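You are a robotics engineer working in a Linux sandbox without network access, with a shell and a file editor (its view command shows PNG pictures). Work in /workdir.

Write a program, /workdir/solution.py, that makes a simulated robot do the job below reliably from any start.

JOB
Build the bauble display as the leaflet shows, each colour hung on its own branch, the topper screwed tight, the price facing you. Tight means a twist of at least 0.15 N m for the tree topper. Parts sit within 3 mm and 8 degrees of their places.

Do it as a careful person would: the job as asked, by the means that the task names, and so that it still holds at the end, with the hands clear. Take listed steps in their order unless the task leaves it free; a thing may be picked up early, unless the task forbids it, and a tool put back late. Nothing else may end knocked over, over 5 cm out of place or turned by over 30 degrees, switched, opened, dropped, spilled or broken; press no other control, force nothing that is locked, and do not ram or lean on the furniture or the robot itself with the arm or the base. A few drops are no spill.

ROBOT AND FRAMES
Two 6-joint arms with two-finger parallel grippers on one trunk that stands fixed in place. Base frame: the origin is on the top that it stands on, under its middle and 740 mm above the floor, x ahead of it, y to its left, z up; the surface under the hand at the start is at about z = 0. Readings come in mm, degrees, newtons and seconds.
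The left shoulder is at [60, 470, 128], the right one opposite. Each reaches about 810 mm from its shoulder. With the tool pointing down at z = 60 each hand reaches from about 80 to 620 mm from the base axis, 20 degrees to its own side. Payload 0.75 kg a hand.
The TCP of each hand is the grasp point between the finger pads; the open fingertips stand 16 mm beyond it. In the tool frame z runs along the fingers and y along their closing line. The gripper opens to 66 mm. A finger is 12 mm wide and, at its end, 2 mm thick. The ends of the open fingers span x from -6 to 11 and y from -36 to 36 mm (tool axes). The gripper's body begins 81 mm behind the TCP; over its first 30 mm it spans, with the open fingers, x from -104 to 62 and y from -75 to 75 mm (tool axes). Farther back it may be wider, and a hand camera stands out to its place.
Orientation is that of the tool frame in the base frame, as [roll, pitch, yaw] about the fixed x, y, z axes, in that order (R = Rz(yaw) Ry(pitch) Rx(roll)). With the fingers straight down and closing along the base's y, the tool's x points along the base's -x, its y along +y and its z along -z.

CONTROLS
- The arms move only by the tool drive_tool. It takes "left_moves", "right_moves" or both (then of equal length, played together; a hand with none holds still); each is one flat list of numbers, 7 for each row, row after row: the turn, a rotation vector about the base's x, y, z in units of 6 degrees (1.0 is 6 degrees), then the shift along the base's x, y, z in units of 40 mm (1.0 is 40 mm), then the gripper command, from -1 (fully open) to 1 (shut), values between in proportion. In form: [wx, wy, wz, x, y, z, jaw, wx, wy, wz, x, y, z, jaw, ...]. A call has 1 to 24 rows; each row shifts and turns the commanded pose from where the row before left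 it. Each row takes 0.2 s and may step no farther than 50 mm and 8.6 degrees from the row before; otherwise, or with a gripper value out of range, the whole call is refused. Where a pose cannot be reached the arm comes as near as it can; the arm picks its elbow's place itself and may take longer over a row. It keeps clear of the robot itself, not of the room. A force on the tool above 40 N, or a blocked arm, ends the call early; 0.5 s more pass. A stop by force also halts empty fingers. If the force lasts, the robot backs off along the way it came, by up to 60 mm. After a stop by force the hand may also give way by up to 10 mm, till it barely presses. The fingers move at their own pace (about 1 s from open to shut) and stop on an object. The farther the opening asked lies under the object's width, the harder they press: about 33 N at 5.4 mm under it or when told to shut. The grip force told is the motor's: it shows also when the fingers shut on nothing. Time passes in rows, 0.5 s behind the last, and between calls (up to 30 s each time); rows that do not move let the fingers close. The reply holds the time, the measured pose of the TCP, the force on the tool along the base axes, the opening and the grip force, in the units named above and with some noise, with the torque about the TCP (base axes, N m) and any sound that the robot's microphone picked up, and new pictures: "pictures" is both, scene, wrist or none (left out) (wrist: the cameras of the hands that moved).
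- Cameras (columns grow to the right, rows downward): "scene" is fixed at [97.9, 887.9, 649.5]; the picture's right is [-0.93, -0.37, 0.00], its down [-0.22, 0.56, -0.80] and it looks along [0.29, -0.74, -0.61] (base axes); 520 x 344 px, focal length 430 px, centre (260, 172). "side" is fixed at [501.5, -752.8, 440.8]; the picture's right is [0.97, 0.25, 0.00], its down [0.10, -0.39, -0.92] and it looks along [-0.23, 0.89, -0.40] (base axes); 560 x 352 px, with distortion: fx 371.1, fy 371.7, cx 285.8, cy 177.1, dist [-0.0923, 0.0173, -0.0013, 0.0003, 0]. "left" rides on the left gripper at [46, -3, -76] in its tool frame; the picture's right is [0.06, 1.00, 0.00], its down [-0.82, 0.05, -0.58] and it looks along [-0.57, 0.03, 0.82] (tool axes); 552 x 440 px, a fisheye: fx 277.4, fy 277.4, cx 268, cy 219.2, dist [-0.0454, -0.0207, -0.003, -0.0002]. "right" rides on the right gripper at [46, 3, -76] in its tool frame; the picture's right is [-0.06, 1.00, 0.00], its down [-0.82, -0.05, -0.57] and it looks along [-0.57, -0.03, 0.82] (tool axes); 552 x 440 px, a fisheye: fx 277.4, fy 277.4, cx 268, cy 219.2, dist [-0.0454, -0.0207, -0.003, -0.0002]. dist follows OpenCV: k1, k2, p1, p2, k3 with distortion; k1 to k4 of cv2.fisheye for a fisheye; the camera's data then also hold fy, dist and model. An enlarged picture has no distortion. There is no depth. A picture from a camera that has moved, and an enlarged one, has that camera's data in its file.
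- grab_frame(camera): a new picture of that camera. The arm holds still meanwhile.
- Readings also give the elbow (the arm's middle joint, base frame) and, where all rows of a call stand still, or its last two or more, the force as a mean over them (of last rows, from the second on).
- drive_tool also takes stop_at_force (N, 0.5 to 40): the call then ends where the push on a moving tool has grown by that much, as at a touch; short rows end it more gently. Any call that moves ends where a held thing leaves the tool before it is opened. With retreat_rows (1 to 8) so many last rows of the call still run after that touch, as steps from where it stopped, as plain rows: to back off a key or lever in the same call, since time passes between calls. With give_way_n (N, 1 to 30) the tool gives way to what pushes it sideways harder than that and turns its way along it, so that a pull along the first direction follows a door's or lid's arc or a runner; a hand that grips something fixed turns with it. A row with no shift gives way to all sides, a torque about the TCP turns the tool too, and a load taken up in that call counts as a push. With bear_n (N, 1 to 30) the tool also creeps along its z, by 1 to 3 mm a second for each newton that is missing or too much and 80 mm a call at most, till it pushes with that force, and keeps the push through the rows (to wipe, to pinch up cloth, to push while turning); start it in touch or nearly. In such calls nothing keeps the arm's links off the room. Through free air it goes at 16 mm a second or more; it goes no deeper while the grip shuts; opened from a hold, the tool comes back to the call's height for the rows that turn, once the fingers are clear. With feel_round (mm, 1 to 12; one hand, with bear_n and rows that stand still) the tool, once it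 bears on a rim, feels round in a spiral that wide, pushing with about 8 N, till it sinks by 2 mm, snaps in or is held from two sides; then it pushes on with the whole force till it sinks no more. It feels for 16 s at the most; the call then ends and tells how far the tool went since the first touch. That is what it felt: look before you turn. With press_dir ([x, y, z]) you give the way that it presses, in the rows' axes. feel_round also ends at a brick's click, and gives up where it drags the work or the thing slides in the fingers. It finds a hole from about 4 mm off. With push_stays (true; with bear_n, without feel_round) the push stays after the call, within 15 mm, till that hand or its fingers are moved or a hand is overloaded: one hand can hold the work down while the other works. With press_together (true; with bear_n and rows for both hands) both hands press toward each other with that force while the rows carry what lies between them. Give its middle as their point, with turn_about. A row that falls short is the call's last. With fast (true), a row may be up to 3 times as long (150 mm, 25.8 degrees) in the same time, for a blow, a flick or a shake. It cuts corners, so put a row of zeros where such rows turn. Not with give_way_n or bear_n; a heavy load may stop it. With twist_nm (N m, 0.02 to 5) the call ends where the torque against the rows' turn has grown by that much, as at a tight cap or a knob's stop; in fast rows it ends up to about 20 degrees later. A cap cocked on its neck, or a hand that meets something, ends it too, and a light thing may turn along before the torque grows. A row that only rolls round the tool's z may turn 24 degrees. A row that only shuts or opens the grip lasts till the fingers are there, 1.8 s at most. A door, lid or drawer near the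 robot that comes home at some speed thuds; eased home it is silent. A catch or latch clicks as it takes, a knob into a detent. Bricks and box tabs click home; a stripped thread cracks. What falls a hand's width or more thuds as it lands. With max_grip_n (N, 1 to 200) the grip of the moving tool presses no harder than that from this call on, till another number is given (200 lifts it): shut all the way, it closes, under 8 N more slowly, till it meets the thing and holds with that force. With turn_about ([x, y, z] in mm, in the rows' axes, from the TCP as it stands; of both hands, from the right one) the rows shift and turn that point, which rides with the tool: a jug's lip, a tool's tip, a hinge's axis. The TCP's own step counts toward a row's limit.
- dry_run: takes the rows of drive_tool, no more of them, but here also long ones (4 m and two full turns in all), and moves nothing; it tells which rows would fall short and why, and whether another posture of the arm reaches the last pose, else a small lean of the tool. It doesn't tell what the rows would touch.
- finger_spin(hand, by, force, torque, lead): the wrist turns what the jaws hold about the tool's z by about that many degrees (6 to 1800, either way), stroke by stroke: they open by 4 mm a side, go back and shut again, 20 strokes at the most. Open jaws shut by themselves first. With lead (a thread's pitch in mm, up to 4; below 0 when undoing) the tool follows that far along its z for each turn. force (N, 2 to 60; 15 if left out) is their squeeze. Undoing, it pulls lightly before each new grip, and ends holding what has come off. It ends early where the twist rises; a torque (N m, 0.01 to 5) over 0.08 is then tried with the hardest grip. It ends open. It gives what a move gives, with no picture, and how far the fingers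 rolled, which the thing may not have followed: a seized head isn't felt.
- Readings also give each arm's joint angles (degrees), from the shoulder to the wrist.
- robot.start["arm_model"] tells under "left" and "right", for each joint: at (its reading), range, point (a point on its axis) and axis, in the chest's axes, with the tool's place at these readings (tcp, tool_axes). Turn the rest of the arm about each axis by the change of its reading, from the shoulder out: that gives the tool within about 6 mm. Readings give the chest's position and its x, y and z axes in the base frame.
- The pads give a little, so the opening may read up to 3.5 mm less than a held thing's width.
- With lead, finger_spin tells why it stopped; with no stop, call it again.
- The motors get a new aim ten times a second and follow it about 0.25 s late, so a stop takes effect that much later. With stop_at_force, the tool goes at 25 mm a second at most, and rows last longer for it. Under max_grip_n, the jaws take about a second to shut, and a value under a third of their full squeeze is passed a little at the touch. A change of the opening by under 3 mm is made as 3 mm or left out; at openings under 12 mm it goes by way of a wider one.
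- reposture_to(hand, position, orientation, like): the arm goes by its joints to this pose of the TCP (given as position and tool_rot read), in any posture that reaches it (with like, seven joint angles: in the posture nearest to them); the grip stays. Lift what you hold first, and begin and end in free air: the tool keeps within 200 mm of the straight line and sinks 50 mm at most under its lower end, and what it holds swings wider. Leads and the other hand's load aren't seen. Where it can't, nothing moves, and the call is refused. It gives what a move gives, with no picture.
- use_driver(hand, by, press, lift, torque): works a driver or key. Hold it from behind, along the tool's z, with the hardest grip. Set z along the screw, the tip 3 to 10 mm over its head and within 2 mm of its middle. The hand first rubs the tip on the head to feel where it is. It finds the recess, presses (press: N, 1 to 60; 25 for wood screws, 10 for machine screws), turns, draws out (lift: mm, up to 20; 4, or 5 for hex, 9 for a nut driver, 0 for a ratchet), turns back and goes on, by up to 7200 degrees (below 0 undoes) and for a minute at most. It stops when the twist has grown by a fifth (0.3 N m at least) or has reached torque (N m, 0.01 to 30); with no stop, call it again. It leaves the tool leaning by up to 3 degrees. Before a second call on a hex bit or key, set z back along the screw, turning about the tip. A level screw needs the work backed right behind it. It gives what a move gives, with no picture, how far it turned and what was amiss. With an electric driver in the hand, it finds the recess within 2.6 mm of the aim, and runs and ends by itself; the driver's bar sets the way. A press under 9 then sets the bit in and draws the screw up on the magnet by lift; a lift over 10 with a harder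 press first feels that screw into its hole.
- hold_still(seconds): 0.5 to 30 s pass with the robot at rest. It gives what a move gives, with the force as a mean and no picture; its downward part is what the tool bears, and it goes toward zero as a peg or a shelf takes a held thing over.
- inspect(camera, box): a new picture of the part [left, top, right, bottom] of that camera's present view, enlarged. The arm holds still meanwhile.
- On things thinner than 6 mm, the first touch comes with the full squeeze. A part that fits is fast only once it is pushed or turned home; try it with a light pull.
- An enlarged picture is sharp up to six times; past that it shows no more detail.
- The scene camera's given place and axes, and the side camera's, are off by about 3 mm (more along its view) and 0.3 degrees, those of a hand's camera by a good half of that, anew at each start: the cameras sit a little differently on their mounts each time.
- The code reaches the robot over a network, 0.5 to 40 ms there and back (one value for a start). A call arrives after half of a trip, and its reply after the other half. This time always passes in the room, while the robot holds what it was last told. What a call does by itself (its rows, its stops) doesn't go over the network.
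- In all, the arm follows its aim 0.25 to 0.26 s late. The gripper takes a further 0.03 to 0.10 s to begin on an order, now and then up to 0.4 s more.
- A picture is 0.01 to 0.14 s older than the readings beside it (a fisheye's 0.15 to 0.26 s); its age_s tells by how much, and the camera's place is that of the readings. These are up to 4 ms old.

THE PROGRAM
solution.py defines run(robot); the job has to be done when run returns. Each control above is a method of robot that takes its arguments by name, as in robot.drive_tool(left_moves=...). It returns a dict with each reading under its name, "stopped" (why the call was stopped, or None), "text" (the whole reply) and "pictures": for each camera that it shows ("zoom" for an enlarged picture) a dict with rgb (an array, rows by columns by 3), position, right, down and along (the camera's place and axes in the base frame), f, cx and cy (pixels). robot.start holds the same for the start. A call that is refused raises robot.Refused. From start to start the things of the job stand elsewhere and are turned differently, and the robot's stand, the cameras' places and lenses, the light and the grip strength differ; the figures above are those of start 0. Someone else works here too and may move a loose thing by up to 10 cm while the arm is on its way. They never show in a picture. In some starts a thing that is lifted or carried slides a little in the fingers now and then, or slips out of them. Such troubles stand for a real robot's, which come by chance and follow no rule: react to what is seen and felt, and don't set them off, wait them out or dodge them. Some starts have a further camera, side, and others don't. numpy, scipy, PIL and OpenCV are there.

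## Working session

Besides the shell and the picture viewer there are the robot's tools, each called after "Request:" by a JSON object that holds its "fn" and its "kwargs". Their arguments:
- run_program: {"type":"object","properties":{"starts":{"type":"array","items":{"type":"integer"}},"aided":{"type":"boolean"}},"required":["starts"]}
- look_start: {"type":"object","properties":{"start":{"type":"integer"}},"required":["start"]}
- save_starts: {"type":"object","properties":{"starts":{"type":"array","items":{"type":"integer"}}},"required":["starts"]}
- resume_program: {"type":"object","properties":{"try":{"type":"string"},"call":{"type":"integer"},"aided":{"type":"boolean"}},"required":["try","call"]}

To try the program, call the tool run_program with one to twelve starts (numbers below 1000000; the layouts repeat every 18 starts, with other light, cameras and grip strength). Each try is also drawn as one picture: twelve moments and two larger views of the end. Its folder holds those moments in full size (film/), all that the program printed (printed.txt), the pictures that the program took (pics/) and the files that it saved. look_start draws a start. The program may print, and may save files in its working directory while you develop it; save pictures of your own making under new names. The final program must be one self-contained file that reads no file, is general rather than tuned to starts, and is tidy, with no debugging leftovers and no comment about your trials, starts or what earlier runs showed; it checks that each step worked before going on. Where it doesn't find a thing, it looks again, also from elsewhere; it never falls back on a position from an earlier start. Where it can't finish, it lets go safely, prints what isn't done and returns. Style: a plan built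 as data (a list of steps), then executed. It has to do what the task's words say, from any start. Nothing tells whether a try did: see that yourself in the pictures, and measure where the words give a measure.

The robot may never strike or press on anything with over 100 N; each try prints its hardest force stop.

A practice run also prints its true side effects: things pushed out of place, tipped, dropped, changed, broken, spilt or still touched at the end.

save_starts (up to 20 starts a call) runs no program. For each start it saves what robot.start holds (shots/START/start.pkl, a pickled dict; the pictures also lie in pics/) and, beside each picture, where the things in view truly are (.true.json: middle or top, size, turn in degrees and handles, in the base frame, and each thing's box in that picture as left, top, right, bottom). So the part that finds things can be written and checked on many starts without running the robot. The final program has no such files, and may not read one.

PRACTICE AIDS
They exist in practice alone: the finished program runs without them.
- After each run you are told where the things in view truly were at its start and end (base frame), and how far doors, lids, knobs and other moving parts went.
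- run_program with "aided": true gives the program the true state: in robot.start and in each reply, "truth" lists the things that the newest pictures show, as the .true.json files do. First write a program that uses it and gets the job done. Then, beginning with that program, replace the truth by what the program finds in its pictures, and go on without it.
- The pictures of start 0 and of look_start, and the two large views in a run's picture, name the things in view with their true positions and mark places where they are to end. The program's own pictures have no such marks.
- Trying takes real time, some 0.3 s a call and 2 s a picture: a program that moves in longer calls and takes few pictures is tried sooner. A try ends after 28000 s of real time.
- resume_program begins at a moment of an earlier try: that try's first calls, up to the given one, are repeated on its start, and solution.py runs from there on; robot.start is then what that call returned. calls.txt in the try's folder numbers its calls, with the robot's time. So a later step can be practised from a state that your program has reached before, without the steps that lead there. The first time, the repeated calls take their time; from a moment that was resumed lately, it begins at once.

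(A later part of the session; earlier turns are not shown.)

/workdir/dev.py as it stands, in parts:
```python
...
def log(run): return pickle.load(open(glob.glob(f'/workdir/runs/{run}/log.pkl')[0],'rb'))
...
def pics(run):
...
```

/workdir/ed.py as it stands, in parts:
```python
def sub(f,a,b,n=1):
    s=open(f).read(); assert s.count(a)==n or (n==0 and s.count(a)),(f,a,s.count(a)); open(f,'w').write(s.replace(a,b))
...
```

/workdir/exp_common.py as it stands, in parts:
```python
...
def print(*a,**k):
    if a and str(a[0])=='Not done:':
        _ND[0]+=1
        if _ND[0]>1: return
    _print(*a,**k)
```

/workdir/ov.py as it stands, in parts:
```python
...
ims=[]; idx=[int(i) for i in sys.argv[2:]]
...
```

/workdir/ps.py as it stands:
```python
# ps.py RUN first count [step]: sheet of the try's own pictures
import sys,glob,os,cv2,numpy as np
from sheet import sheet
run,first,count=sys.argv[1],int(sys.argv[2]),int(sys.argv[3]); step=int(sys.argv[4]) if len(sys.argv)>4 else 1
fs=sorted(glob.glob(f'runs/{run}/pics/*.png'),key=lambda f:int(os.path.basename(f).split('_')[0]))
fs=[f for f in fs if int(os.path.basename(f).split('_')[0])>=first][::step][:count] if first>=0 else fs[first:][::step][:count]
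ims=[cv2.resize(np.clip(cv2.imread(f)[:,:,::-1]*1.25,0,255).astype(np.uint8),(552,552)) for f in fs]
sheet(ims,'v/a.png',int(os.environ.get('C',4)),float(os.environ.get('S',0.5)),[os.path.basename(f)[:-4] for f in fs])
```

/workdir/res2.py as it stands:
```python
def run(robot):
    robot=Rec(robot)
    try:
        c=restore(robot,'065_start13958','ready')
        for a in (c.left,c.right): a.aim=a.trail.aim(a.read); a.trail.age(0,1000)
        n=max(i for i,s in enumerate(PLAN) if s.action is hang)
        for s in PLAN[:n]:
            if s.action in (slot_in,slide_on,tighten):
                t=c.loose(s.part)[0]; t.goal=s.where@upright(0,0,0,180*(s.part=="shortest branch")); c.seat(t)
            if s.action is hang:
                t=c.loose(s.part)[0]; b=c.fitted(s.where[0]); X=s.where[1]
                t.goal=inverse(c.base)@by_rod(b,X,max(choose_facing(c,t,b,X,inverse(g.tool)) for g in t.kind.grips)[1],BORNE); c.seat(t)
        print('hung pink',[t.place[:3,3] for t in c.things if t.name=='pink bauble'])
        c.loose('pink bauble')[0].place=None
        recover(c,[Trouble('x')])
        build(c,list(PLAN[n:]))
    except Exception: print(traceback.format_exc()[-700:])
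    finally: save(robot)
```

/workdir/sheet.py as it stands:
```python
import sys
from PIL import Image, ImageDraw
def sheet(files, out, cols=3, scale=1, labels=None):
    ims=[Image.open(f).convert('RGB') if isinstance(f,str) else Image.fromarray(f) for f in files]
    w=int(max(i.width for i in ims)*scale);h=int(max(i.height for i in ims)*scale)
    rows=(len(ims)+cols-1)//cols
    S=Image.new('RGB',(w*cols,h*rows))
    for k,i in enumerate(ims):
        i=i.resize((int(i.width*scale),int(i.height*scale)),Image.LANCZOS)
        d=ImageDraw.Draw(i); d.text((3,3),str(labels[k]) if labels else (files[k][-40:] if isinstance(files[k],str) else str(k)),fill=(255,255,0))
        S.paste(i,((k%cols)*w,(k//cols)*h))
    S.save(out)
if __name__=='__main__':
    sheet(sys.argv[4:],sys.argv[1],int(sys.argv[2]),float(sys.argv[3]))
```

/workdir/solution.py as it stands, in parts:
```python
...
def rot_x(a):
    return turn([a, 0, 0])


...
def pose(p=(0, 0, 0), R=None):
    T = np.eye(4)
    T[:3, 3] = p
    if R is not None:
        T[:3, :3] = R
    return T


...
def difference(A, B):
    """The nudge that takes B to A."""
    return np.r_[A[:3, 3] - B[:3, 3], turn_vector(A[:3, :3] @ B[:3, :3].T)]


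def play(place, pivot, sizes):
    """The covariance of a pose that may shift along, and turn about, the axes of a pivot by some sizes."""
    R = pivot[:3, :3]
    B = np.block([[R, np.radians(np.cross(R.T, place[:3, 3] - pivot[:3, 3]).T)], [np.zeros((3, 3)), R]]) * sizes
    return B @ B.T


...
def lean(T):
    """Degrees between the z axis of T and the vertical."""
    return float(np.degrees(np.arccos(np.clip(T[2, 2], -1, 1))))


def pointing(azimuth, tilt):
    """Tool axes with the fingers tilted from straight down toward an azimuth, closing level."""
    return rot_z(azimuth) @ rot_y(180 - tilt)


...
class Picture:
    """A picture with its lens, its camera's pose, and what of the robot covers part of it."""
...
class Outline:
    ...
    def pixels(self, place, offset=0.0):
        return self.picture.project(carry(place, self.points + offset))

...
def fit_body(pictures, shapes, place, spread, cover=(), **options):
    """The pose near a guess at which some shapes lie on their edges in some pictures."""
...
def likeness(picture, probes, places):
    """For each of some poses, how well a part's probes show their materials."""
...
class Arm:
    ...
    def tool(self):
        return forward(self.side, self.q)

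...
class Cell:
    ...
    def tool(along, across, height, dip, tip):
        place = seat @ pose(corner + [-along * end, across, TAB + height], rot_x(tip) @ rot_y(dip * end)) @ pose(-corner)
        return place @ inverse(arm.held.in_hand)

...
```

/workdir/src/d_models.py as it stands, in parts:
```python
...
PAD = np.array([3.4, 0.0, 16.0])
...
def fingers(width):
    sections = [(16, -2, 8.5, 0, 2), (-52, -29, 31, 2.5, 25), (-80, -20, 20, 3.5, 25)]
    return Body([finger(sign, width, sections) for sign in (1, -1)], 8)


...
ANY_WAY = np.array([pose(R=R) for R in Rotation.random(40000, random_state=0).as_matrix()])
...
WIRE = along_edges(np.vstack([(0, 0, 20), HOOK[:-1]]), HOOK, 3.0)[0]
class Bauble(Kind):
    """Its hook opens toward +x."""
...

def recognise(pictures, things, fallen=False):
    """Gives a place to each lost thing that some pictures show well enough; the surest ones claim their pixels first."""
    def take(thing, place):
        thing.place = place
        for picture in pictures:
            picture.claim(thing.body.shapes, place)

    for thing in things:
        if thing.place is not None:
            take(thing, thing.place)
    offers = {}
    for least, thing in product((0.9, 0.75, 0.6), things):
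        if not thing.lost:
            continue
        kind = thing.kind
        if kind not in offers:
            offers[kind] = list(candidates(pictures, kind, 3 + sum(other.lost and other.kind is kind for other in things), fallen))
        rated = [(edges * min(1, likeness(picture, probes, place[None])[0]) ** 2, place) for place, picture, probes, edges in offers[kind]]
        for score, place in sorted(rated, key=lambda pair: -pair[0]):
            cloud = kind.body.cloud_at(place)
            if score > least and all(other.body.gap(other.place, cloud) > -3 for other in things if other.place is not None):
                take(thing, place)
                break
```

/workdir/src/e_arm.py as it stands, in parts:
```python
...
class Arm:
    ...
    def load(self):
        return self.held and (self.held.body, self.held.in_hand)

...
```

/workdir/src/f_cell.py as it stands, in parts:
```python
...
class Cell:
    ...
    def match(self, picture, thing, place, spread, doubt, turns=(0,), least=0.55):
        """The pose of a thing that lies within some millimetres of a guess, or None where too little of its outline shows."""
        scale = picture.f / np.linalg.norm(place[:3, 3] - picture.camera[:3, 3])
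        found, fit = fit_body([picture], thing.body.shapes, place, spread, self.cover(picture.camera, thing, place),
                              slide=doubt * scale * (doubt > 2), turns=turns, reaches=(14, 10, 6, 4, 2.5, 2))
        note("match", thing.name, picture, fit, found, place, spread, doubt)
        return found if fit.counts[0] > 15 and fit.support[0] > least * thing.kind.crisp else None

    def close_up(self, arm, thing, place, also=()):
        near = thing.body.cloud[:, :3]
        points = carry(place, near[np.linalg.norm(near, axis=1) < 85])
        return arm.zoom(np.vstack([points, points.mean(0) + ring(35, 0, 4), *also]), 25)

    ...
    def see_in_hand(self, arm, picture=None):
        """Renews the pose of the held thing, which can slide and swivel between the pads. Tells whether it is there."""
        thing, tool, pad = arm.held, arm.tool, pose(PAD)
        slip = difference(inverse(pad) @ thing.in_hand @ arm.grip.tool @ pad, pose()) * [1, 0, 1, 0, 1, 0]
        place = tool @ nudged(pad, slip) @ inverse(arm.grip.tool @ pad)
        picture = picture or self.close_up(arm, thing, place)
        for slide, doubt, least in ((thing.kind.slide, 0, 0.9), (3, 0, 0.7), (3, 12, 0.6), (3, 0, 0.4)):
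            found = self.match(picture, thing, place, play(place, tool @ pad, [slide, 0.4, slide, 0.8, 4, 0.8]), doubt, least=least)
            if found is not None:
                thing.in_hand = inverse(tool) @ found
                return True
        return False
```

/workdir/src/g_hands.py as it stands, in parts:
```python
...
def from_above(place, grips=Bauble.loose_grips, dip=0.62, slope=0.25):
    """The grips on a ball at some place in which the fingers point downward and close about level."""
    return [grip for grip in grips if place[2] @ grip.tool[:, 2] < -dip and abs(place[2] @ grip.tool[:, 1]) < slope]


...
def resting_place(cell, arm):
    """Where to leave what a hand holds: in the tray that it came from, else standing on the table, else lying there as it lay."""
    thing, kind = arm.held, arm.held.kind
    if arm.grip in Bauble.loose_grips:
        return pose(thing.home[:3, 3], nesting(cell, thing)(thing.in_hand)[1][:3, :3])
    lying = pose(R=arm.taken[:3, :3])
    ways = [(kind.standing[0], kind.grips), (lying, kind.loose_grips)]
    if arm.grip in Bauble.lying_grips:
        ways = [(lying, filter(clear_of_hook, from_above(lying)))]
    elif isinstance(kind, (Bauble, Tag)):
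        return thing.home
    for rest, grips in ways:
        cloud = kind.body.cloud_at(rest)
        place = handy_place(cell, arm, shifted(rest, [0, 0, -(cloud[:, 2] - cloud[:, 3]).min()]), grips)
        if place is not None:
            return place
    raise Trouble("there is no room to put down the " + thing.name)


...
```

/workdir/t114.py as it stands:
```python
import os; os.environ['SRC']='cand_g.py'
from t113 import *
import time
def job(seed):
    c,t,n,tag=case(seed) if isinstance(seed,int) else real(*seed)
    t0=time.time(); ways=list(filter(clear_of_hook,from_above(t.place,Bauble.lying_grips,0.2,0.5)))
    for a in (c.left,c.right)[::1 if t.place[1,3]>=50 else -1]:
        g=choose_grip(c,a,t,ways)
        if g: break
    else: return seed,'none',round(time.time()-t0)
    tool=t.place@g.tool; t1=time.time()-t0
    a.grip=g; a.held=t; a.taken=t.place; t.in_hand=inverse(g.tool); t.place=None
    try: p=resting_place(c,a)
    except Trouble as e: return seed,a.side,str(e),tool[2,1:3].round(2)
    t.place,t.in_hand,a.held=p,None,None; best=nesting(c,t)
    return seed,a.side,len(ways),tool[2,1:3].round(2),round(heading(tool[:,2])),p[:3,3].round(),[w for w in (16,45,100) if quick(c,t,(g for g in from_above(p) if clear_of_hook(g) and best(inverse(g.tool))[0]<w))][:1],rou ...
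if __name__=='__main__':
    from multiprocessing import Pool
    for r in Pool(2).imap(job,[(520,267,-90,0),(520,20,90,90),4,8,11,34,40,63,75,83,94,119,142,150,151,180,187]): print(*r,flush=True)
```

Request:
{"fn": "resume_program", "kwargs": {"try": "064_start13958", "call": 1290}}

```text
start 13958: the program ran to its end; ended at 1950 s after 62 calls; force stops 0; side effects: dtree bauble is still touched; picture: runs/066_start13958/film.png
truly, at the start (base frame, mm): marble base middle [395.0, 146.0, 141.0], turned -78.0 degrees; long sleeve middle [407.0, 14.0, 38.0], turned -68.0 degrees; longest branch middle [397.0, -251.0, 7.0], turned 1.0 degrees; hooked bauble middle [215.0, 469.0, 47.0], turned -93.0 degrees; hooked bauble middle [272.0, 406.0, 47.0], turned -93.0 degrees; hooked bauble middle [269.0, 346.0, 47.0], turned -93.0 degrees; hooked bauble middle [395.0, 460.0, 47.0], turned -93.0 degrees; short sleeve middle [200.0, 204.0, 18.0], turned -116.0 degrees; long branch middle [426.0, -186.0, 7.0], turned 12.0 degrees; hooked bauble middle [209.0, 349.0, 47.0], turned -93.0 degrees; hooked bauble middle [335.0, 463.0, 47.0], turned -93.0 degrees; short sleeve middle [222.0, 252.0, 18.0], turned -74.0 degrees; short branch middle [381.0, -108.0, 7.0], turned 1.0 degrees; hooked bauble middle [275.0, 466.0, 47.0], turned -93.0 degrees; hooked bauble middle [329.0, 343.0, 47.0], turned -93.0 degrees; short sleeve middle [359.0, 263.0, 18.0], turned -60.0 degrees
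truly, at the end (base frame, mm): marble base middle [395.0, 146.0, 141.0], turned -78.0 degrees; long sleeve middle [394.0, 146.0, 68.0], turned -34.0 degrees; longest branch middle [394.0, 146.0, 112.0], turned 102.0 degrees; hooked bauble middle [381.0, 209.0, 78.0], turned 8.0 degrees; hooked bauble middle [407.0, 82.0, 78.0], turned 16.0 degrees; hooked bauble middle [370.0, 265.0, 78.0], turned 12.0 degrees; hooked bauble middle [419.0, 27.0, 78.0], turned 12.0 degrees; short sleeve middle [395.0, 146.0, 187.0], turned -45.0 degrees; long branch middle [395.0, 146.0, 162.0], turned -169.0 degrees; hooked bauble middle [298.0, 127.0, 128.0], turned -78.0 degrees; hooked bauble middle [491.0, 166.0, 128.0], turned -78.0 degrees; short sleeve middle [395.0, 146.0, 137.0], turned -144.0 degrees; short branch middle [395.0, 146.0, 212.0], turned 100.0 degrees; hooked bauble middle [382.0, 219.0, 178.0], turned 10.0 degrees; hooked bauble middle [408.0, 73.0, 178.0], turned 11.0 degrees; short sleeve middle [394.0, 146.0, 237.0], turned -127.0 degrees
hung pink [array([348.2, 133.5, 207.8]), array([335.2, 400.4,  27.5])]
hang a pink bauble on the shortest branch, 50 mm from the post: there is no room to put down the pink bauble
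hang a pink bauble on the shortest branch, 50 mm from the post: there is no room to put down the pink bauble
hang a pink bauble on the shortest branch, 50 mm from the post: there is no room to put down the pink bauble
hang a pink bauble on the shortest branch, 50 mm from the post: there is no room to put down the pink bauble
hang a pink bauble on the shortest branch, 50 mm from the post: there is no room to put down the pink bauble
hang a pink bauble on the shortest branch, 50 mm from the post: there is no room to put down the pink bauble
Stopped: it has gone wrong too often
stand clear: there is no room to put down the pink bauble
Not done: hang a pink bauble on the shortest branch, 50 mm from the post
```

```bash
cd /workdir && cat runs/066_start13958/notes.txt | cut -c1-200 | head -40; C=5 S=0.6 python ps.py 066_start13958 -17 15
```

```text
71 base in sup 0.40/72 [388.3 147.5] -78.8
74 view base pic3 sup 0.85/110 [0.0 0.8 0.2 0.0 0.0 -0.0]
74 MISS None
77 FOUND pink bauble [510.8 266.2 19.4] 0.0
84 study pic5,6 [511.0 265.9 20.9] 104.2
84 == mark ready
89 match pink bauble pic7 sup 0.85/285 [0.4 0.3 -0.1 0.4 -0.5 0.2]
94 match pink bauble pic8 sup 0.85/274 [-0.0 0.2 -0.5 -0.5 -0.5 -0.3]
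100 take pink bauble [0.7 -0.6 2.5] 38.4
103 match pink bauble pic9 sup 0.26/242 [0.6 -0.1 0.3 0.6 3.8 -2.0]
103 match pink bauble pic9 sup 0.31/239 [-0.4 0.5 1.2 0.4 1.4 -0.7]
103 match pink bauble pic9 sup 0.58/221 [-5.5 3.6 7.6 -1.8 -3.1 0.5]
103 TROUBLE there is no room to put down the pink bauble 
104 base in sup 0.31/72 [389.5 141.1] -77.7
105 base in sup 0.52/54 [388.6 142.6] -77.2
111 view base pic12 sup 0.83/58 [0.2 0.1 0.4 0.0 -0.0 0.0]
111 TROUBLE there is no room to put down the pink bauble 
112 base in sup 0.31/72 [389.4 141.2] -77.9
113 base in sup 0.48/54 [388.2 141.1] -77.6
116 view base pic15 sup 0.83/58 [-0.3 -0.2 0.3 0.0 -0.0 0.0]
116 TROUBLE there is no room to put down the pink bauble 
117 base in sup 0.39/72 [388.3 147.4] -79.0
118 base in sup 0.48/54 [388.6 140.9] -78.1
121 view base pic18 sup 0.84/58 [0.0 -0.2 0.4 0.0 -0.0 0.0]
121 TROUBLE there is no room to put down the pink bauble 
122 base in sup 0.28/72 [389.5 140.5] -77.7
123 base in sup 0.46/54 [388.5 140.9] -77.9
126 view base pic21 sup 0.84/58 [-0.0 0.5 0.3 0.0 -0.0 -0.0]
126 TROUBLE there is no room to put down the pink bauble 
127 base in sup 0.38/72 [388.0 147.6] -77.8
128 base in sup 0.43/54 [388.6 140.8] -78.3
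131 view base pic24 sup 0.84/58 [-0.0 -0.1 0.4 0.0 -0.0 0.0]
131 TROUBLE there is no room to put down the pink bauble 
131 STOPPED Traceback (most recent call last):
  File "solution.py", line 2395, in build
    carry_out(cell, steps[0])
    ~~~~~~~~~^^^^^^^^^^^^^^^^
  File "solution.py", line 2367, in carry_out
    raise Trouble("it has gone wrong too often")
<run_path>.Trouble: it has gone wrong too often
```

View /workdir/v/a.png

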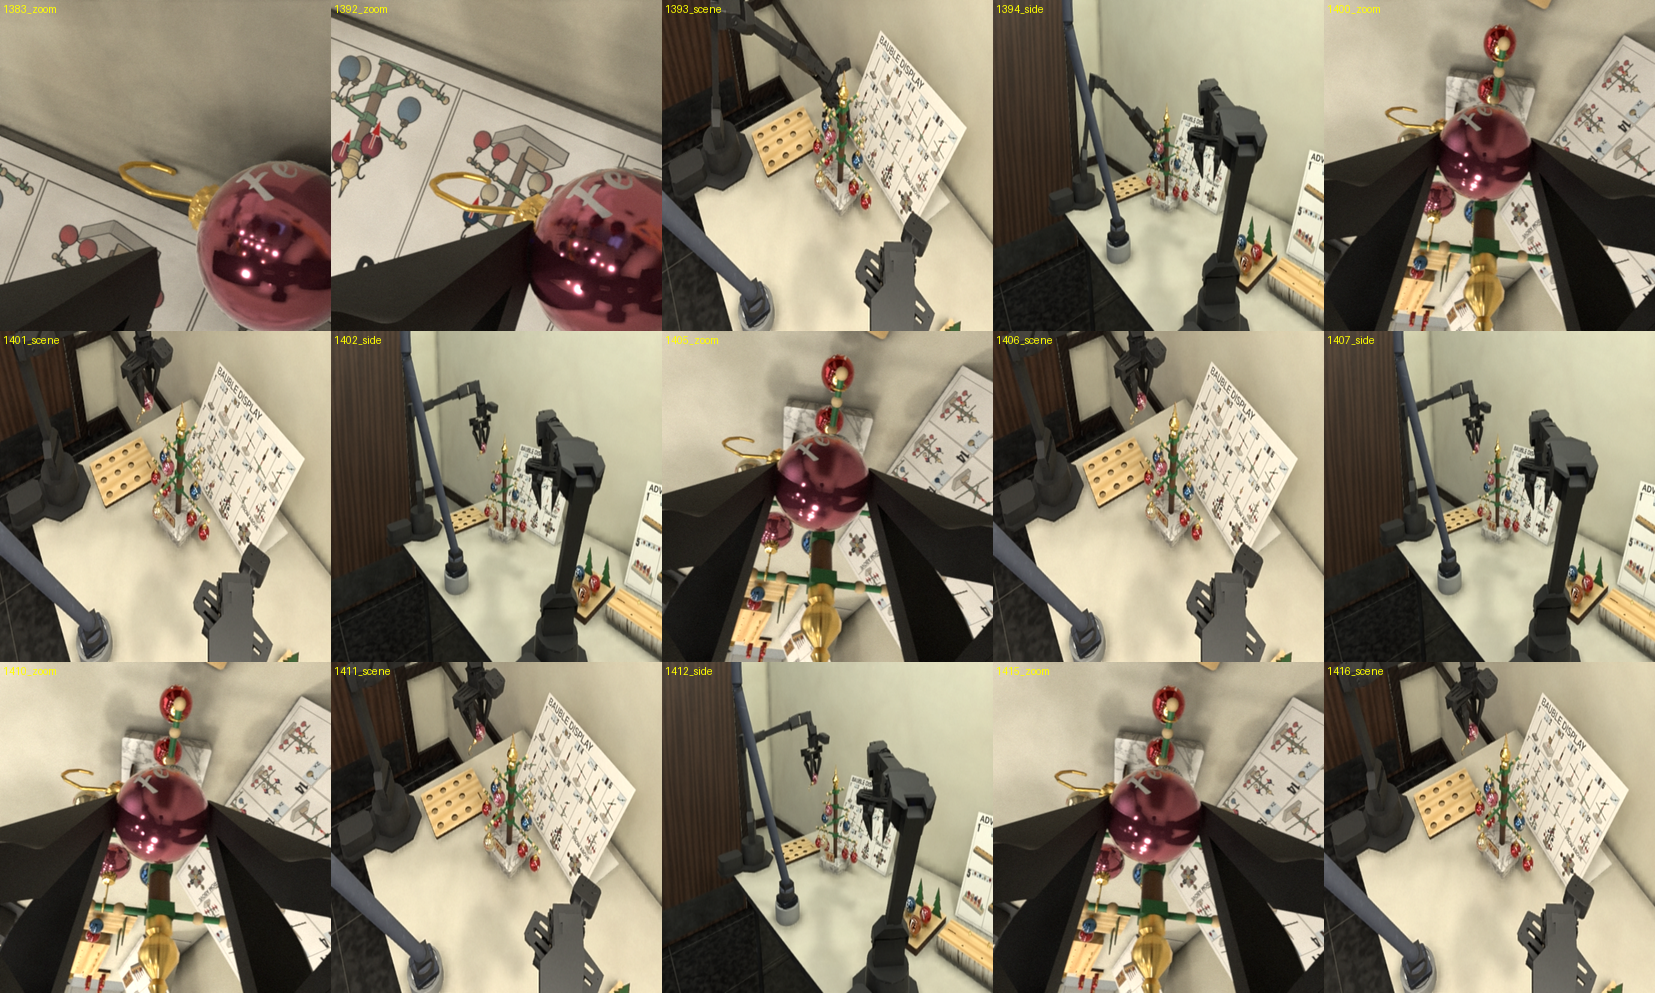

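```bash
cd /workdir && export OMP_NUM_THREADS=1 OPENBLAS_NUM_THREADS=1 && cat ov.py | head -30; python - <<'E'
import pickle,cv2,numpy as np
from sheet import sheet
P,X=pickle.load(open('runs/066_start13958/pics.pkl','rb')); ims=[];lab=[]
for i,uv,found in X['fits']:
    if i in (7,8,9):
        im=cv2.imdecode(P[i][0]['rgb'],1).copy()
        for p,f in zip(uv,found): cv2.circle(im,tuple(int(round(v)) for v in p),1,(0,255,0) if f else (255,255,0),-1)
        ims.append(cv2.resize(im,(552,552))); lab.append(str(i))
sheet(ims,'v/a.png',3,0.9,lab)
L=pickle.load(open('runs/066_start13958/log.pkl','rb'))
for n,k,r in L[24:34]: print(n,r.get('left_position'),r.get('left_grip_width'),r.get('left_contact_force'))
E
```

```text
# ov.py RUN out idx... : pictures with their fitted outlines
from dev import *
import cv2
from sheet import sheet
P,X=pickle.load(open(glob.glob(f'/workdir/runs/{sys.argv[1]}/pics.pkl')[0],'rb'))
ims=[]; idx=[int(i) for i in sys.argv[2:]]
for i in idx:
    im=np.clip(raw(P[i][0])['rgb']/P[i][1]*1.25,0,255).astype(np.uint8).copy()
    if not os.environ.get('RAW'):
      for k,uv,found in X['fits']:
        if k==i:
            for (u,v),f in zip(uv,found): cv2.circle(im,(int(u*16),int(v*16)),12,(0,255,255) if f else (255,0,255),-1,cv2.LINE_AA,4)
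    ims.append(im)
n=len(ims); sheet(ims,'v/a.png',min(n,3 if n<=6 else 4),float(os.environ.get('S',0.8 if n<=6 else 0.65)),idx)
inspect None None None
drive_tool [500.7, 271.2, 35.3] 52.7 [-10.9, 3.3, 3.0]
drive_tool [503.0, 270.6, 31.3] 52.7 [-11.7, 2.3, 3.3]
drive_tool [505.9, 268.6, 31.3] 52.7 [-7.3, 3.5, 5.2]
drive_tool [504.5, 268.6, 28.8] 52.7 [1.4, -0.2, 4.3]
drive_tool [503.5, 268.2, 27.7] 38.4 [-0.7, -0.2, 4.4]
drive_tool [503.5, 268.2, 27.7] 38.4 [1.0, 0.3, 4.1]
drive_tool [503.9, 268.5, 71.8] 38.4 [-0.6, 0.7, -8.8]
hold_still [503.9, 268.5, 71.8] 38.4 [0.2, 0.2, -7.7]
inspect None None None
```

View /workdir/v/a.png

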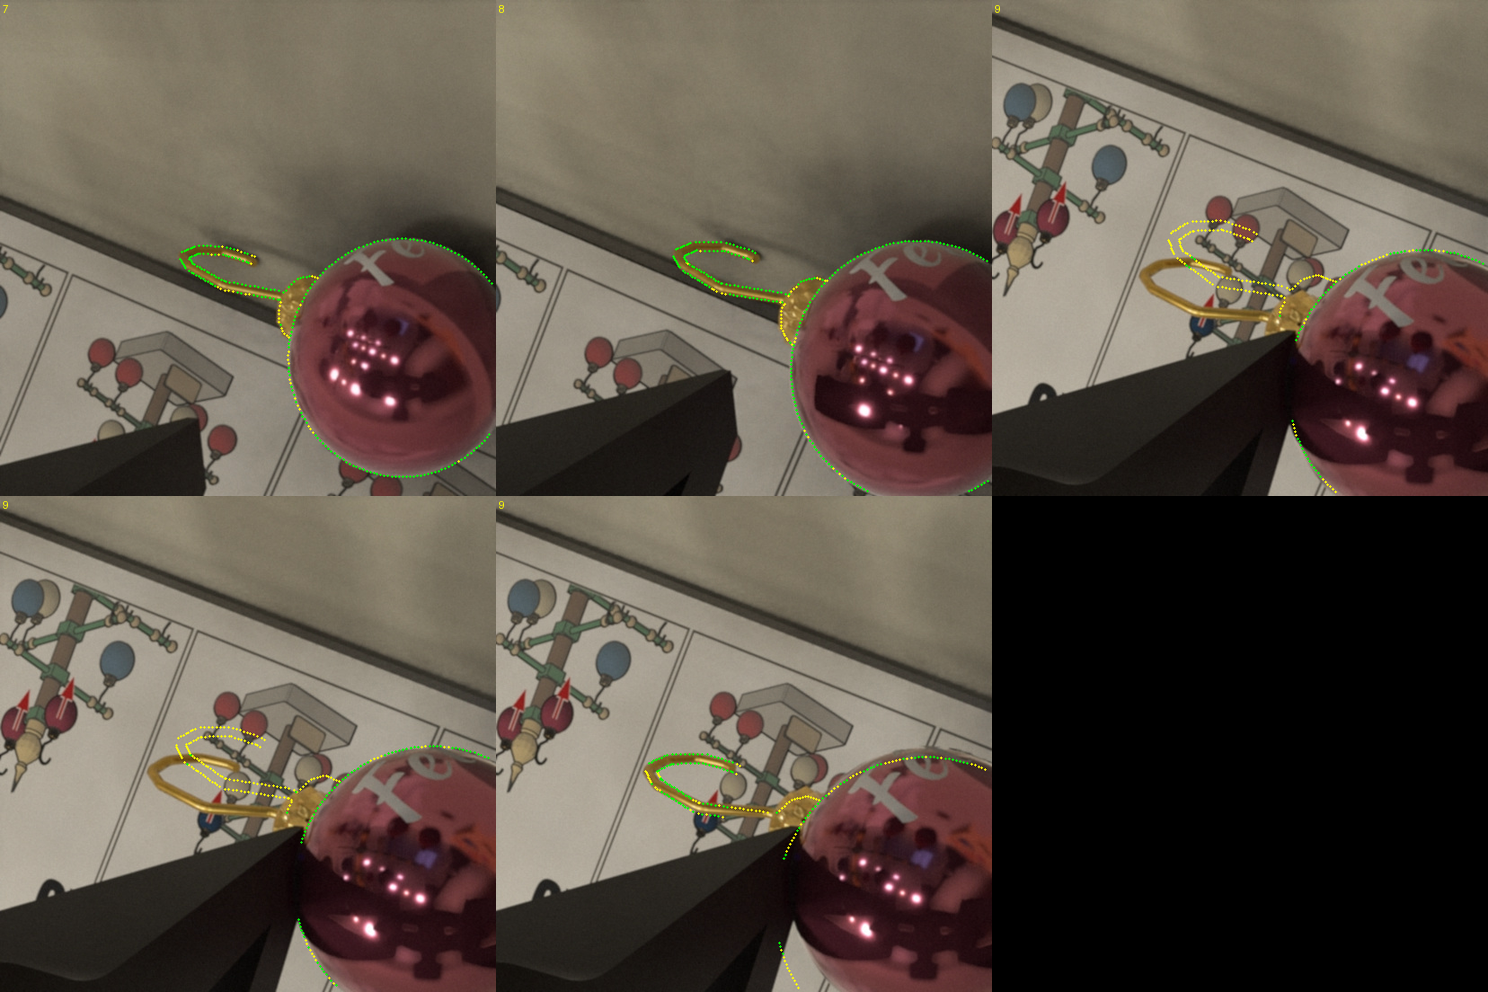

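```bash
cd /workdir && export OMP_NUM_THREADS=1 OPENBLAS_NUM_THREADS=1 && cat > /tmp/e2.py <<'E'
import sys; sys.path.insert(0,'/workdir')
from ed import sub
sub('src/d_models.py','''def recognise(pictures''','''def swivelled(picture, place):
    """The rough pose of a bauble that may have turned by up to 30 degrees about its ball's middle."""
    places = place @ ANY_WAY[np.trace(ANY_WAY, axis1=1, axis2=2) > 2 + 2 * np.cos(np.radians(30))]
    return places[likeness(picture, [("near brass", 1, WIRE)], places).argmax()]


def recognise(pictures''')
sub('src/f_cell.py','''        picture = picture or self.close_up(arm, thing, place)
''','''        picture, swivel = picture or self.close_up(arm, thing, place), (0.8, 4, 0.8)
        if arm.grip in Bauble.loose_grips + Bauble.lying_grips:
            place, swivel = swivelled(picture, place), (8, 8, 8)
''')
sub('src/f_cell.py','[slide, 0.4, slide, 0.8, 4, 0.8]','[slide, 0.4, slide, *swivel]')
sub('src/g_hands.py','''    lying = pose(R=arm.taken[:3, :3])
    ways = [(kind.standing[0], kind.grips), (lying, kind.loose_grips)]
    if arm.grip in Bauble.lying_grips:
        ways = [(lying, filter(clear_of_hook, from_above(lying)))]
''','''    ways = [(kind.standing[0], kind.grips), (pose(R=arm.taken[:3, :3]), kind.loose_grips)]
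    if arm.grip in Bauble.lying_grips:
        hands = [pointing(0, tilt) @ rot_x(aside) for tilt, aside in product(range(-45, 46, 15), (0, 18, -18))]
        rests = sorted((pose(R=R @ thing.in_hand[:3, :3]) for R in hands), key=lambda rest: abs(lean(rest) - 100))
        ways = ((rest, filter(clear_of_hook, from_above(rest))) for rest in rests[:8])
''')
sub('src/g_hands.py','''"""Where to leave what a hand holds: in the tray that it came from, else standing on the table, else lying there as it lay."""''','''"""Where to leave what a hand holds: in the tray that it came from, else standing on the table, else lying there."""''')
E
python /tmp/e2.py && ./mk.sh && python lint.py; cp solution.py cand_g.py; cat dev.py | head -30
cat > t115.py <<'E'
import os; os.environ['SRC']='cand_g.py'
from t90 import *
from sheet import sheet
np.set_printoptions(precision=1,suppress=True,linewidth=200)
ims=[];lab=[]
for run in ('066_start13958','040_start2133','039_start720','038_start720'):
    P,X=pickle.load(open(f'runs/{run}/pics.pkl','rb')); done=set()
    for i,name,found,place,spread,doubt in X.get('matches',[]):
        if 'bauble' in name and 34<P[i][4][2]<42 and i not in done:
            done.add(i); d=dict(P[i][0],rgb=cv2.imdecode(P[i][0]['rgb'],1))
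            p=Picture(d,P[i][1],P[i][2],[(fingers(round(P[i][4][2]+1)).shapes,*P[i][3][0])]); tool=p.camera@P[i][3][0][0]
            g=swivelled(p,place); k=Bauble('red'); scale=p.f/np.linalg.norm(g[:3,3]-p.camera[:3,3])
            for slide,doubt,least in ((0.4,0,0.9),(3,0,0.7),(3,12,0.6),(3,0,0.4)):
                f,fit=fit_body([p],k.body.shapes,g,play(g,tool@pose(PAD),[slide,0.4,slide,8,8,8]),slide=doubt*scale,reaches=(14,10,6,4,2.5,2))
                if fit.support[0]>least*0.6: break
            print(run,i,slide,doubt,round(fit.support[0],2),difference(g,place)[3:],difference(f,place))
            im=d['rgb'].copy(); o=fit.outlines[0]
            for q,ok in zip(o.pixels(fit.places(fit.x)[0]),fit.found): cv2.circle(im,tuple(int(round(v)) for v in q),2,(0,255,0) if ok else (255,0,255),-1)
            ims.append(cv2.resize(im,(552,552))); lab.append(run[:3]+' %d'%i)
sheet(ims,'v/a.png',4,0.7,lab)
E
python t115.py
```

```text
unused def run
unused in hides {'margin', 'eye'}
unused in cloud {'spacing'}
attrs never read set()
undefined set()
lines 2389 longest 140 over 140: 0
import pickle,glob,os,sys
import numpy as np
np.set_printoptions(precision=2,suppress=True,linewidth=170)
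def load(*names):
    g=sys._getframe(1).f_globals
    for n in ('_head',)+names: 
        f=glob.glob(f'/workdir/src/{n}*.py')[0]; exec(compile(open(f).read(),f,'exec'),g)
def log(run): return pickle.load(open(glob.glob(f'/workdir/runs/{run}/log.pkl')[0],'rb'))
def draw(fit,k=0,scale=1,gain=1.2):
    import cv2
    pics=[]
    for o in fit.outlines:
        if not any(o.picture is p for p in pics): pics.append(o.picture)
    pic=pics[k]; im=cv2.resize(np.clip(pic.colour*gain,0,255).astype(np.uint8),None,fx=scale,fy=scale,interpolation=cv2.INTER_CUBIC)
    P=fit.places(fit.x); i=0
    for o,pl in zip(fit.outlines,P):
        n=len(o.uv)
        if o.picture is pic:
            for (u,v),f in zip(o.pixels(pl),fit.found[i:i+n]): cv2.circle(im,(int(((u+.5)*scale-.5)*16),int(((v+.5)*scale-.5)*16)),14,(0,255,255) if f else (255,0,255),-1,cv2.LINE_AA,4)
        i+=n
    return im
def campose(p):
    from scipy.spatial.transform import Rotation
    T=np.eye(4); T[:3,3]=p['position']; T[:3,:3]=Rotation.from_matrix(np.array([p['right'],p['down'],p['along']]).T).as_matrix(); return T
def raw(d):
    import cv2
    return d if d['rgb'].ndim==3 else dict(d,rgb=cv2.imdecode(d['rgb'],1))
def pics(run):
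    import sys
    G=sys._getframe(1).f_globals
066_start13958 9 0.4 0 0.81 [-6.3 -0.2  1.5] [ 0.4  0.1  0.5 -7.5 -1.6 -0.9]
040_start2133 163 0.4 0 0.8 [ 2.6 -5.3 -1.3] [ 0.1  0.4  0.3 -0.5 -0.5 -0.6]
040_start2133 164 0.4 0 0.77 [ 2.7 -3.3  4.3] [ 0.1  0.   0.1  1.6 -2.4  3.2]
040_start2133 170 0.4 0 0.89 [ 0.4  2.4 -5.9] [-0.5  0.4  0.3  0.2  0.2  0. ]
040_start2133 171 0.4 0 0.84 [ 0.1 -0.7 -6.3] [-0.6  0.5 -0.2  0.2 -0.2  0.1]
039_start720 15 0.4 0 0.8 [-2.2  6.   0.2] [-0.1 -0.4  0.6 -0.4  2.9  0.3]
039_start720 16 0.4 0 0.76 [-1.5  2.3 -5.7] [-0.1  0.2 -0.4 -0.3  1.9 -3.4]
039_start720 23 0.4 0 0.75 [-1.3  2.7 -5.6] [-0.4 -0.1  0.1  0.3 -0.9  0. ]
039_start720 24 0.4 0 0.72 [ 3.2 -1.8  4.8] [ 0.4  0.1 -0.2  0.8 -0.3  1.6]
039_start720 48 0.4 0 0.56 [-1.7 -0.5 25.7] [ 1.  -0.3  1.1 -1.5  7.4 26.9]
039_start720 49 0.4 0 0.76 [-19.8  16.7  12.8] [  0.2   0.4  -0.7 -24.7  19.9  14.7]
039_start720 60 0.4 0 0.82 [-4.8 -3.9  1.3] [-0.1 -0.2 -0.1 -3.2 -2.7  1.1]
039_start720 61 0.4 0 0.81 [-4.4 -4.5 -0.4] [-0.4  0.1 -0.2 -5.1 -4.5  0.2]
039_start720 67 0.4 0 0.64 [ 1.1  9.9 -2.8] [-0.6  0.2 -0.   2.9  0.1 -0.1]
039_start720 68 0.4 0 0.68 [ 7.6 -6.5  2.9] [ 0.2  0.9 -0.2  0.6 -4.9  3. ]
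039_start720 74 0.4 0 0.82 [-0.7  4.4 -4.5] [-0.3 -0.3  0.3 -0.  -0.4  1. ]
039_start720 75 0.4 0 0.82 [ 4.9  9.4 21.6] [-0.1 -0.4 -0.5  6.7  4.  24. ]
039_start720 81 0.4 0 0.85 [-0.7 -2.5 -5.8] [ 0.4  0.1  0.   0.3 -0.3 -0.3]
039_start720 82 0.4 0 0.81 [-1.  -0.5 -6.2] [-0.2 -0.4 -0.   0.2 -0.8 -0.2]
```

View /workdir/v/a.png

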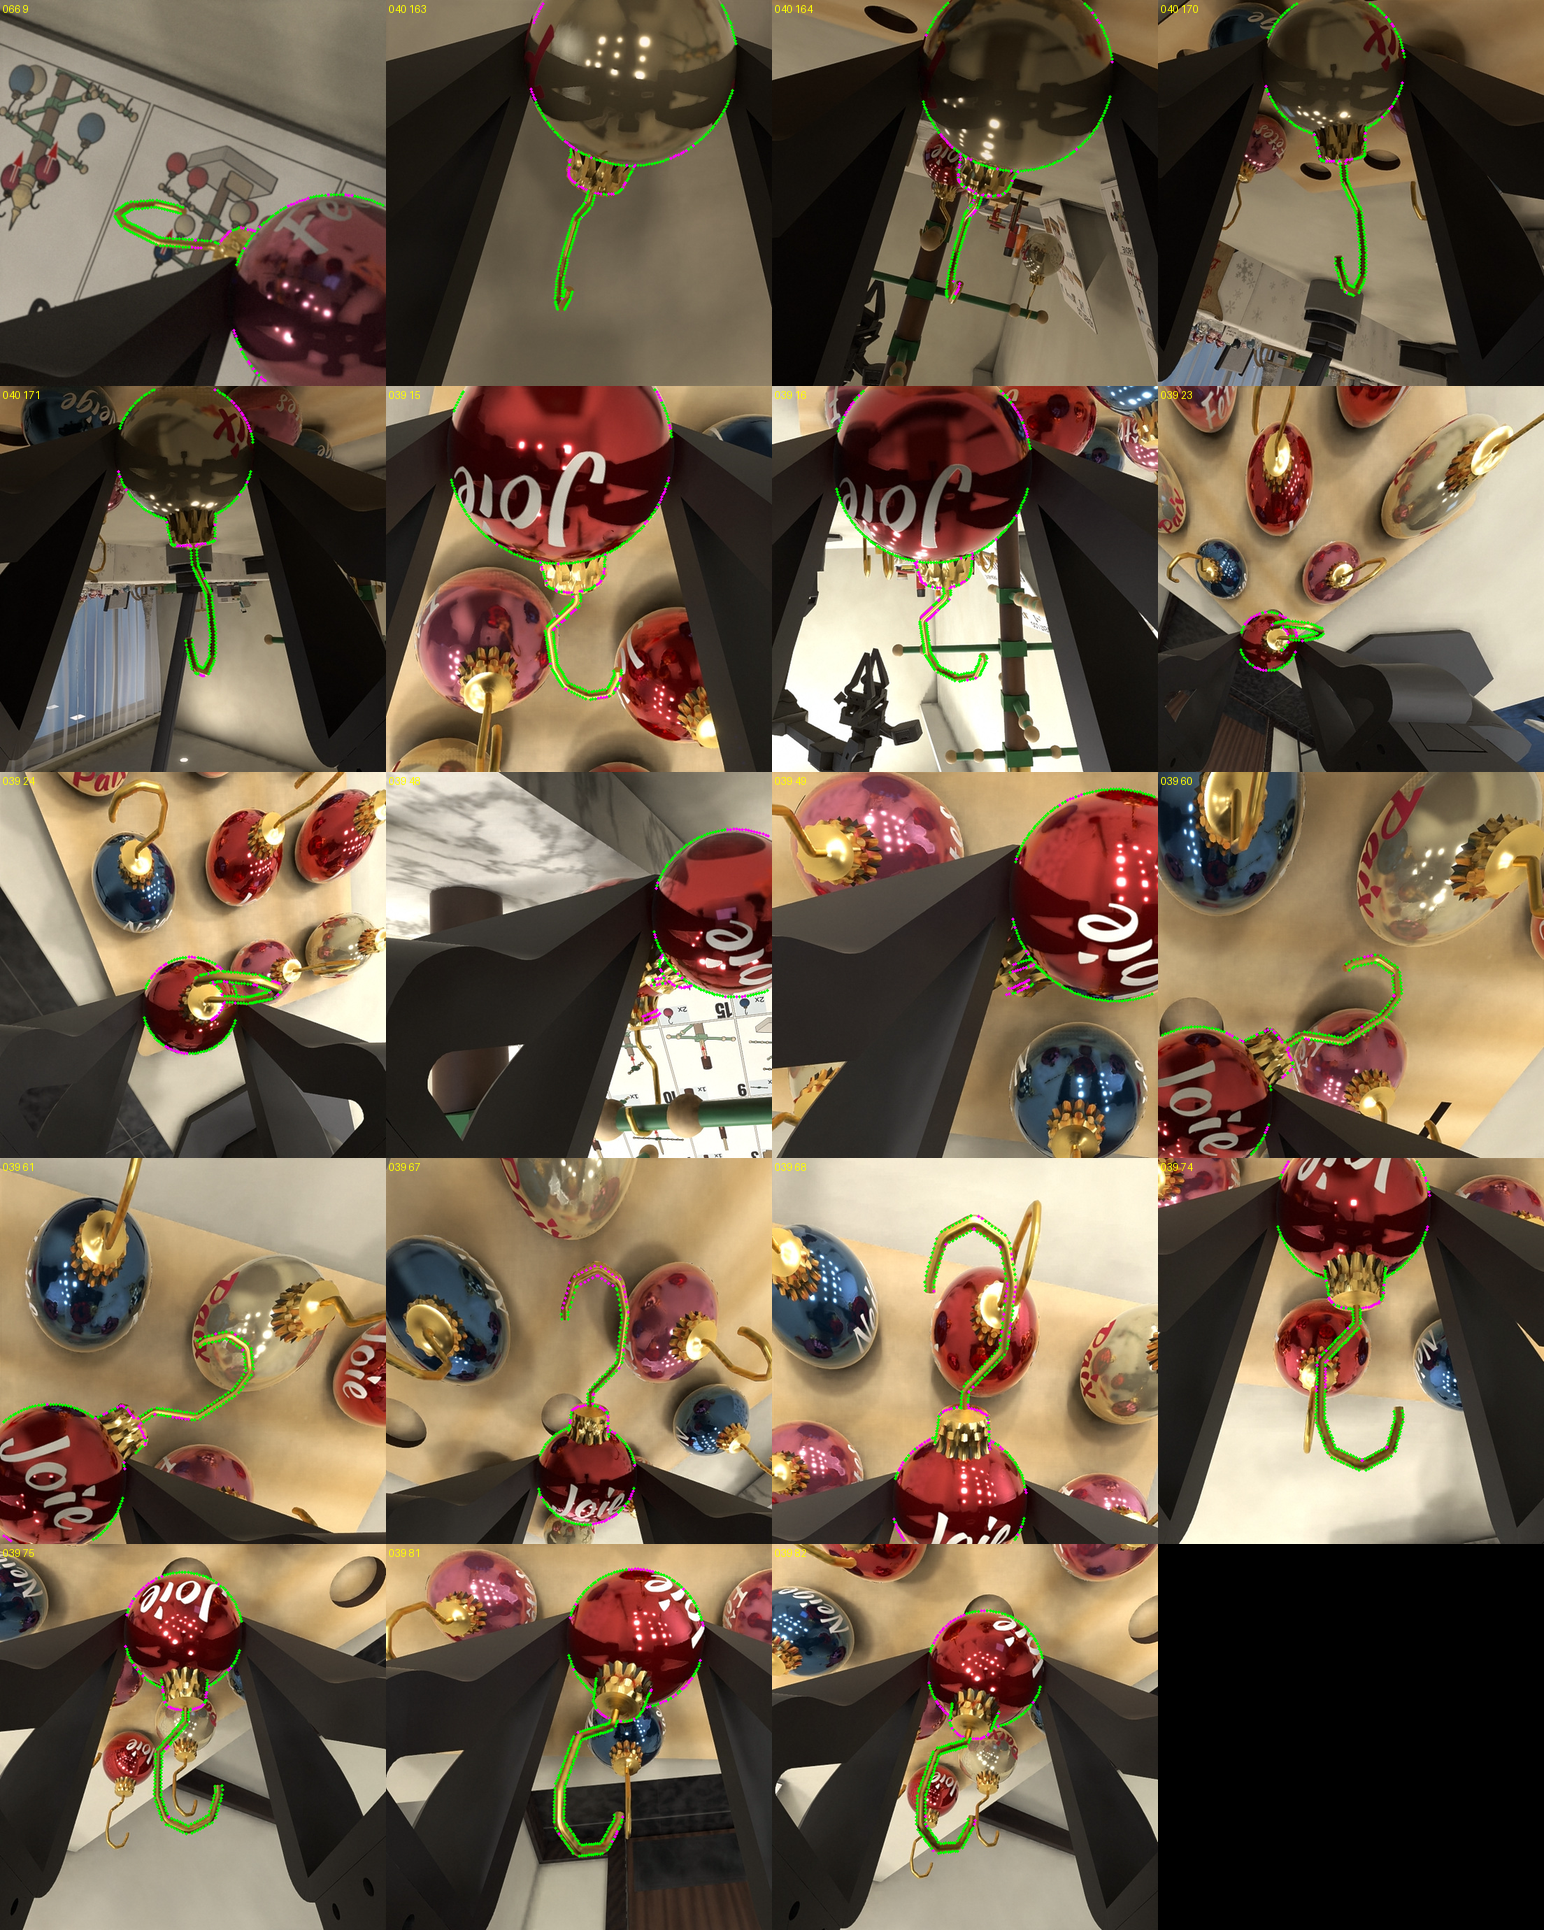

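```bash
cd /workdir && export OMP_NUM_THREADS=1 OPENBLAS_NUM_THREADS=1 && cat > /tmp/e3.py <<'E'
import sys; sys.path.insert(0,'/workdir')
from ed import sub
sub('src/f_cell.py','''        picture, swivel = picture or self.close_up(arm, thing, place), (0.8, 4, 0.8)
        if arm.grip in Bauble.loose_grips + Bauble.lying_grips:
            place, swivel = swivelled(picture, place), (8, 8, 8)
        for slide, doubt, least in ((thing.kind.slide, 0, 0.9), (3, 0, 0.7), (3, 12, 0.6), (3, 0, 0.4)):
            found = self.match(picture, thing, place, play(place, tool @ pad, [slide, 0.4, slide, *swivel]), doubt, least=least)
''','''        picture = picture or self.close_up(arm, thing, place)
        guesses = [(place, [slide, 0.4, slide, 0.8, 4, 0.8], doubt, least)
                   for slide, doubt, least in ((thing.kind.slide, 0, 0.9), (3, 0, 0.7), (3, 12, 0.6), (3, 0, 0.4))]
        if arm.grip in Bauble.loose_grips + Bauble.lying_grips:
            guesses[2] = (swivelled(picture, place), [1, 0.4, 1, 8, 8, 8], 0, 0.6)
        for guess, sizes, doubt, least in guesses:
            found = self.match(picture, thing, guess, play(guess, tool @ pad, sizes), doubt, least=least)
''')
E
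python /tmp/e3.py && ./mk.sh && python lint.py | tail -2; cp solution.py cand_g.py; timeout 400 python t114.py; ./mk.sh res2.py
```

```text
undefined set()
lines 2391 longest 140 over 140: 0
(520, 267, -90, 0) left 1232 [-0.49 -0.82] -54 [170. 220.  20.] [45] 2 12
(520, 20, 90, 90) right 1280 [ 0.49 -0.75] 49 [200.  10.  20.] [16] 1 7
4 left 1245 [-0.31 -0.71] -65 [170. -50.  26.] [100] 3 17
8 left 1245 [-0.11 -0.91] 17 [170. 100.  20.] [45] 3 13
11 left 1280 [ 0.32 -0.93] -13 [170. 220.  20.] [45] 3 12
34 right 1280 [ 0.26 -0.7 ] 143 [ 200. -110.   20.] [100] 3 11
40 left 1245 [ 0.08 -0.9 ] 3 [170. 160.  20.] [45] 3 11
63 left 1280 [-0.38 -0.93] 60 [ 170. -110.   20.] [100] 5 16
75 right 1197 [-0.13 -0.77] 81 [170.  70.  20.] [45] 2 11
83 left 1245 [-0.07 -0.44] -92 [ 320. -170.   20.] [16] 3 9
94 right 1245 [ 0.43 -0.42] 75 [290.  70.  20.] [45] 1 7
119 left 1197 [ 0.35 -0.79] -124 [260. -80.  20.] [100] 2 14
142 right 1197 [ 0.26 -0.56] 119 [170. 250.  20.] [45] 2 9
150 left 1245 [ 0.48 -0.64] -42 [170. 280.  29.] [45] 3 17
151 left 1280 [-0.44 -0.88] -77 [260. -50.  20.] [45] 3 13
180 right 1280 [-0.48 -0.62] 117 [170.  70.  20.] [45] 2 10
187 left 1245 [ 0.15 -0.8 ] -72 [170. 250.  20.] [16] 3 10
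```

Request:
{"fn": "resume_program", "kwargs": {"try": "064_start13958", "call": 1290}}

```text
start 13958: the program ran to its end; ended at 2506 s after 410 calls; force stops 0; side effects: none; picture: runs/067_start13958/film.png
truly, at the start (base frame, mm): marble base middle [395.0, 146.0, 141.0], turned -78.0 degrees; long sleeve middle [407.0, 14.0, 38.0], turned -68.0 degrees; longest branch middle [397.0, -251.0, 7.0], turned 1.0 degrees; hooked bauble middle [215.0, 469.0, 47.0], turned -93.0 degrees; hooked bauble middle [272.0, 406.0, 47.0], turned -93.0 degrees; hooked bauble middle [269.0, 346.0, 47.0], turned -93.0 degrees; hooked bauble middle [395.0, 460.0, 47.0], turned -93.0 degrees; short sleeve middle [200.0, 204.0, 18.0], turned -116.0 degrees; long branch middle [426.0, -186.0, 7.0], turned 12.0 degrees; hooked bauble middle [209.0, 349.0, 47.0], turned -93.0 degrees; hooked bauble middle [335.0, 463.0, 47.0], turned -93.0 degrees; short sleeve middle [222.0, 252.0, 18.0], turned -74.0 degrees; short branch middle [381.0, -108.0, 7.0], turned 1.0 degrees; hooked bauble middle [275.0, 466.0, 47.0], turned -93.0 degrees; hooked bauble middle [329.0, 343.0, 47.0], turned -93.0 degrees; short sleeve middle [359.0, 263.0, 18.0], turned -60.0 degrees
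truly, at the end (base frame, mm): marble base middle [395.0, 146.0, 141.0], turned -78.0 degrees; long sleeve middle [394.0, 146.0, 68.0], turned -34.0 degrees; longest branch middle [394.0, 146.0, 112.0], turned 102.0 degrees; hooked bauble middle [381.0, 209.0, 78.0], turned 8.0 degrees; hooked bauble middle [407.0, 82.0, 78.0], turned 16.0 degrees; hooked bauble middle [370.0, 265.0, 78.0], turned 12.0 degrees; hooked bauble middle [419.0, 27.0, 78.0], turned 12.0 degrees; short sleeve middle [395.0, 146.0, 187.0], turned -45.0 degrees; long branch middle [395.0, 146.0, 162.0], turned -169.0 degrees; hooked bauble middle [298.0, 127.0, 128.0], turned -78.0 degrees; hooked bauble middle [491.0, 166.0, 128.0], turned -78.0 degrees; short sleeve middle [395.0, 146.0, 137.0], turned -144.0 degrees; short branch middle [395.0, 146.0, 212.0], turned 100.0 degrees; hooked bauble middle [382.0, 219.0, 178.0], turned 10.0 degrees; hooked bauble middle [408.0, 73.0, 178.0], turned 11.0 degrees; short sleeve middle [394.0, 146.0, 237.0], turned -127.0 degrees
hung pink [array([348.2, 133.5, 207.8]), array([335.2, 400.4,  27.5])]
```

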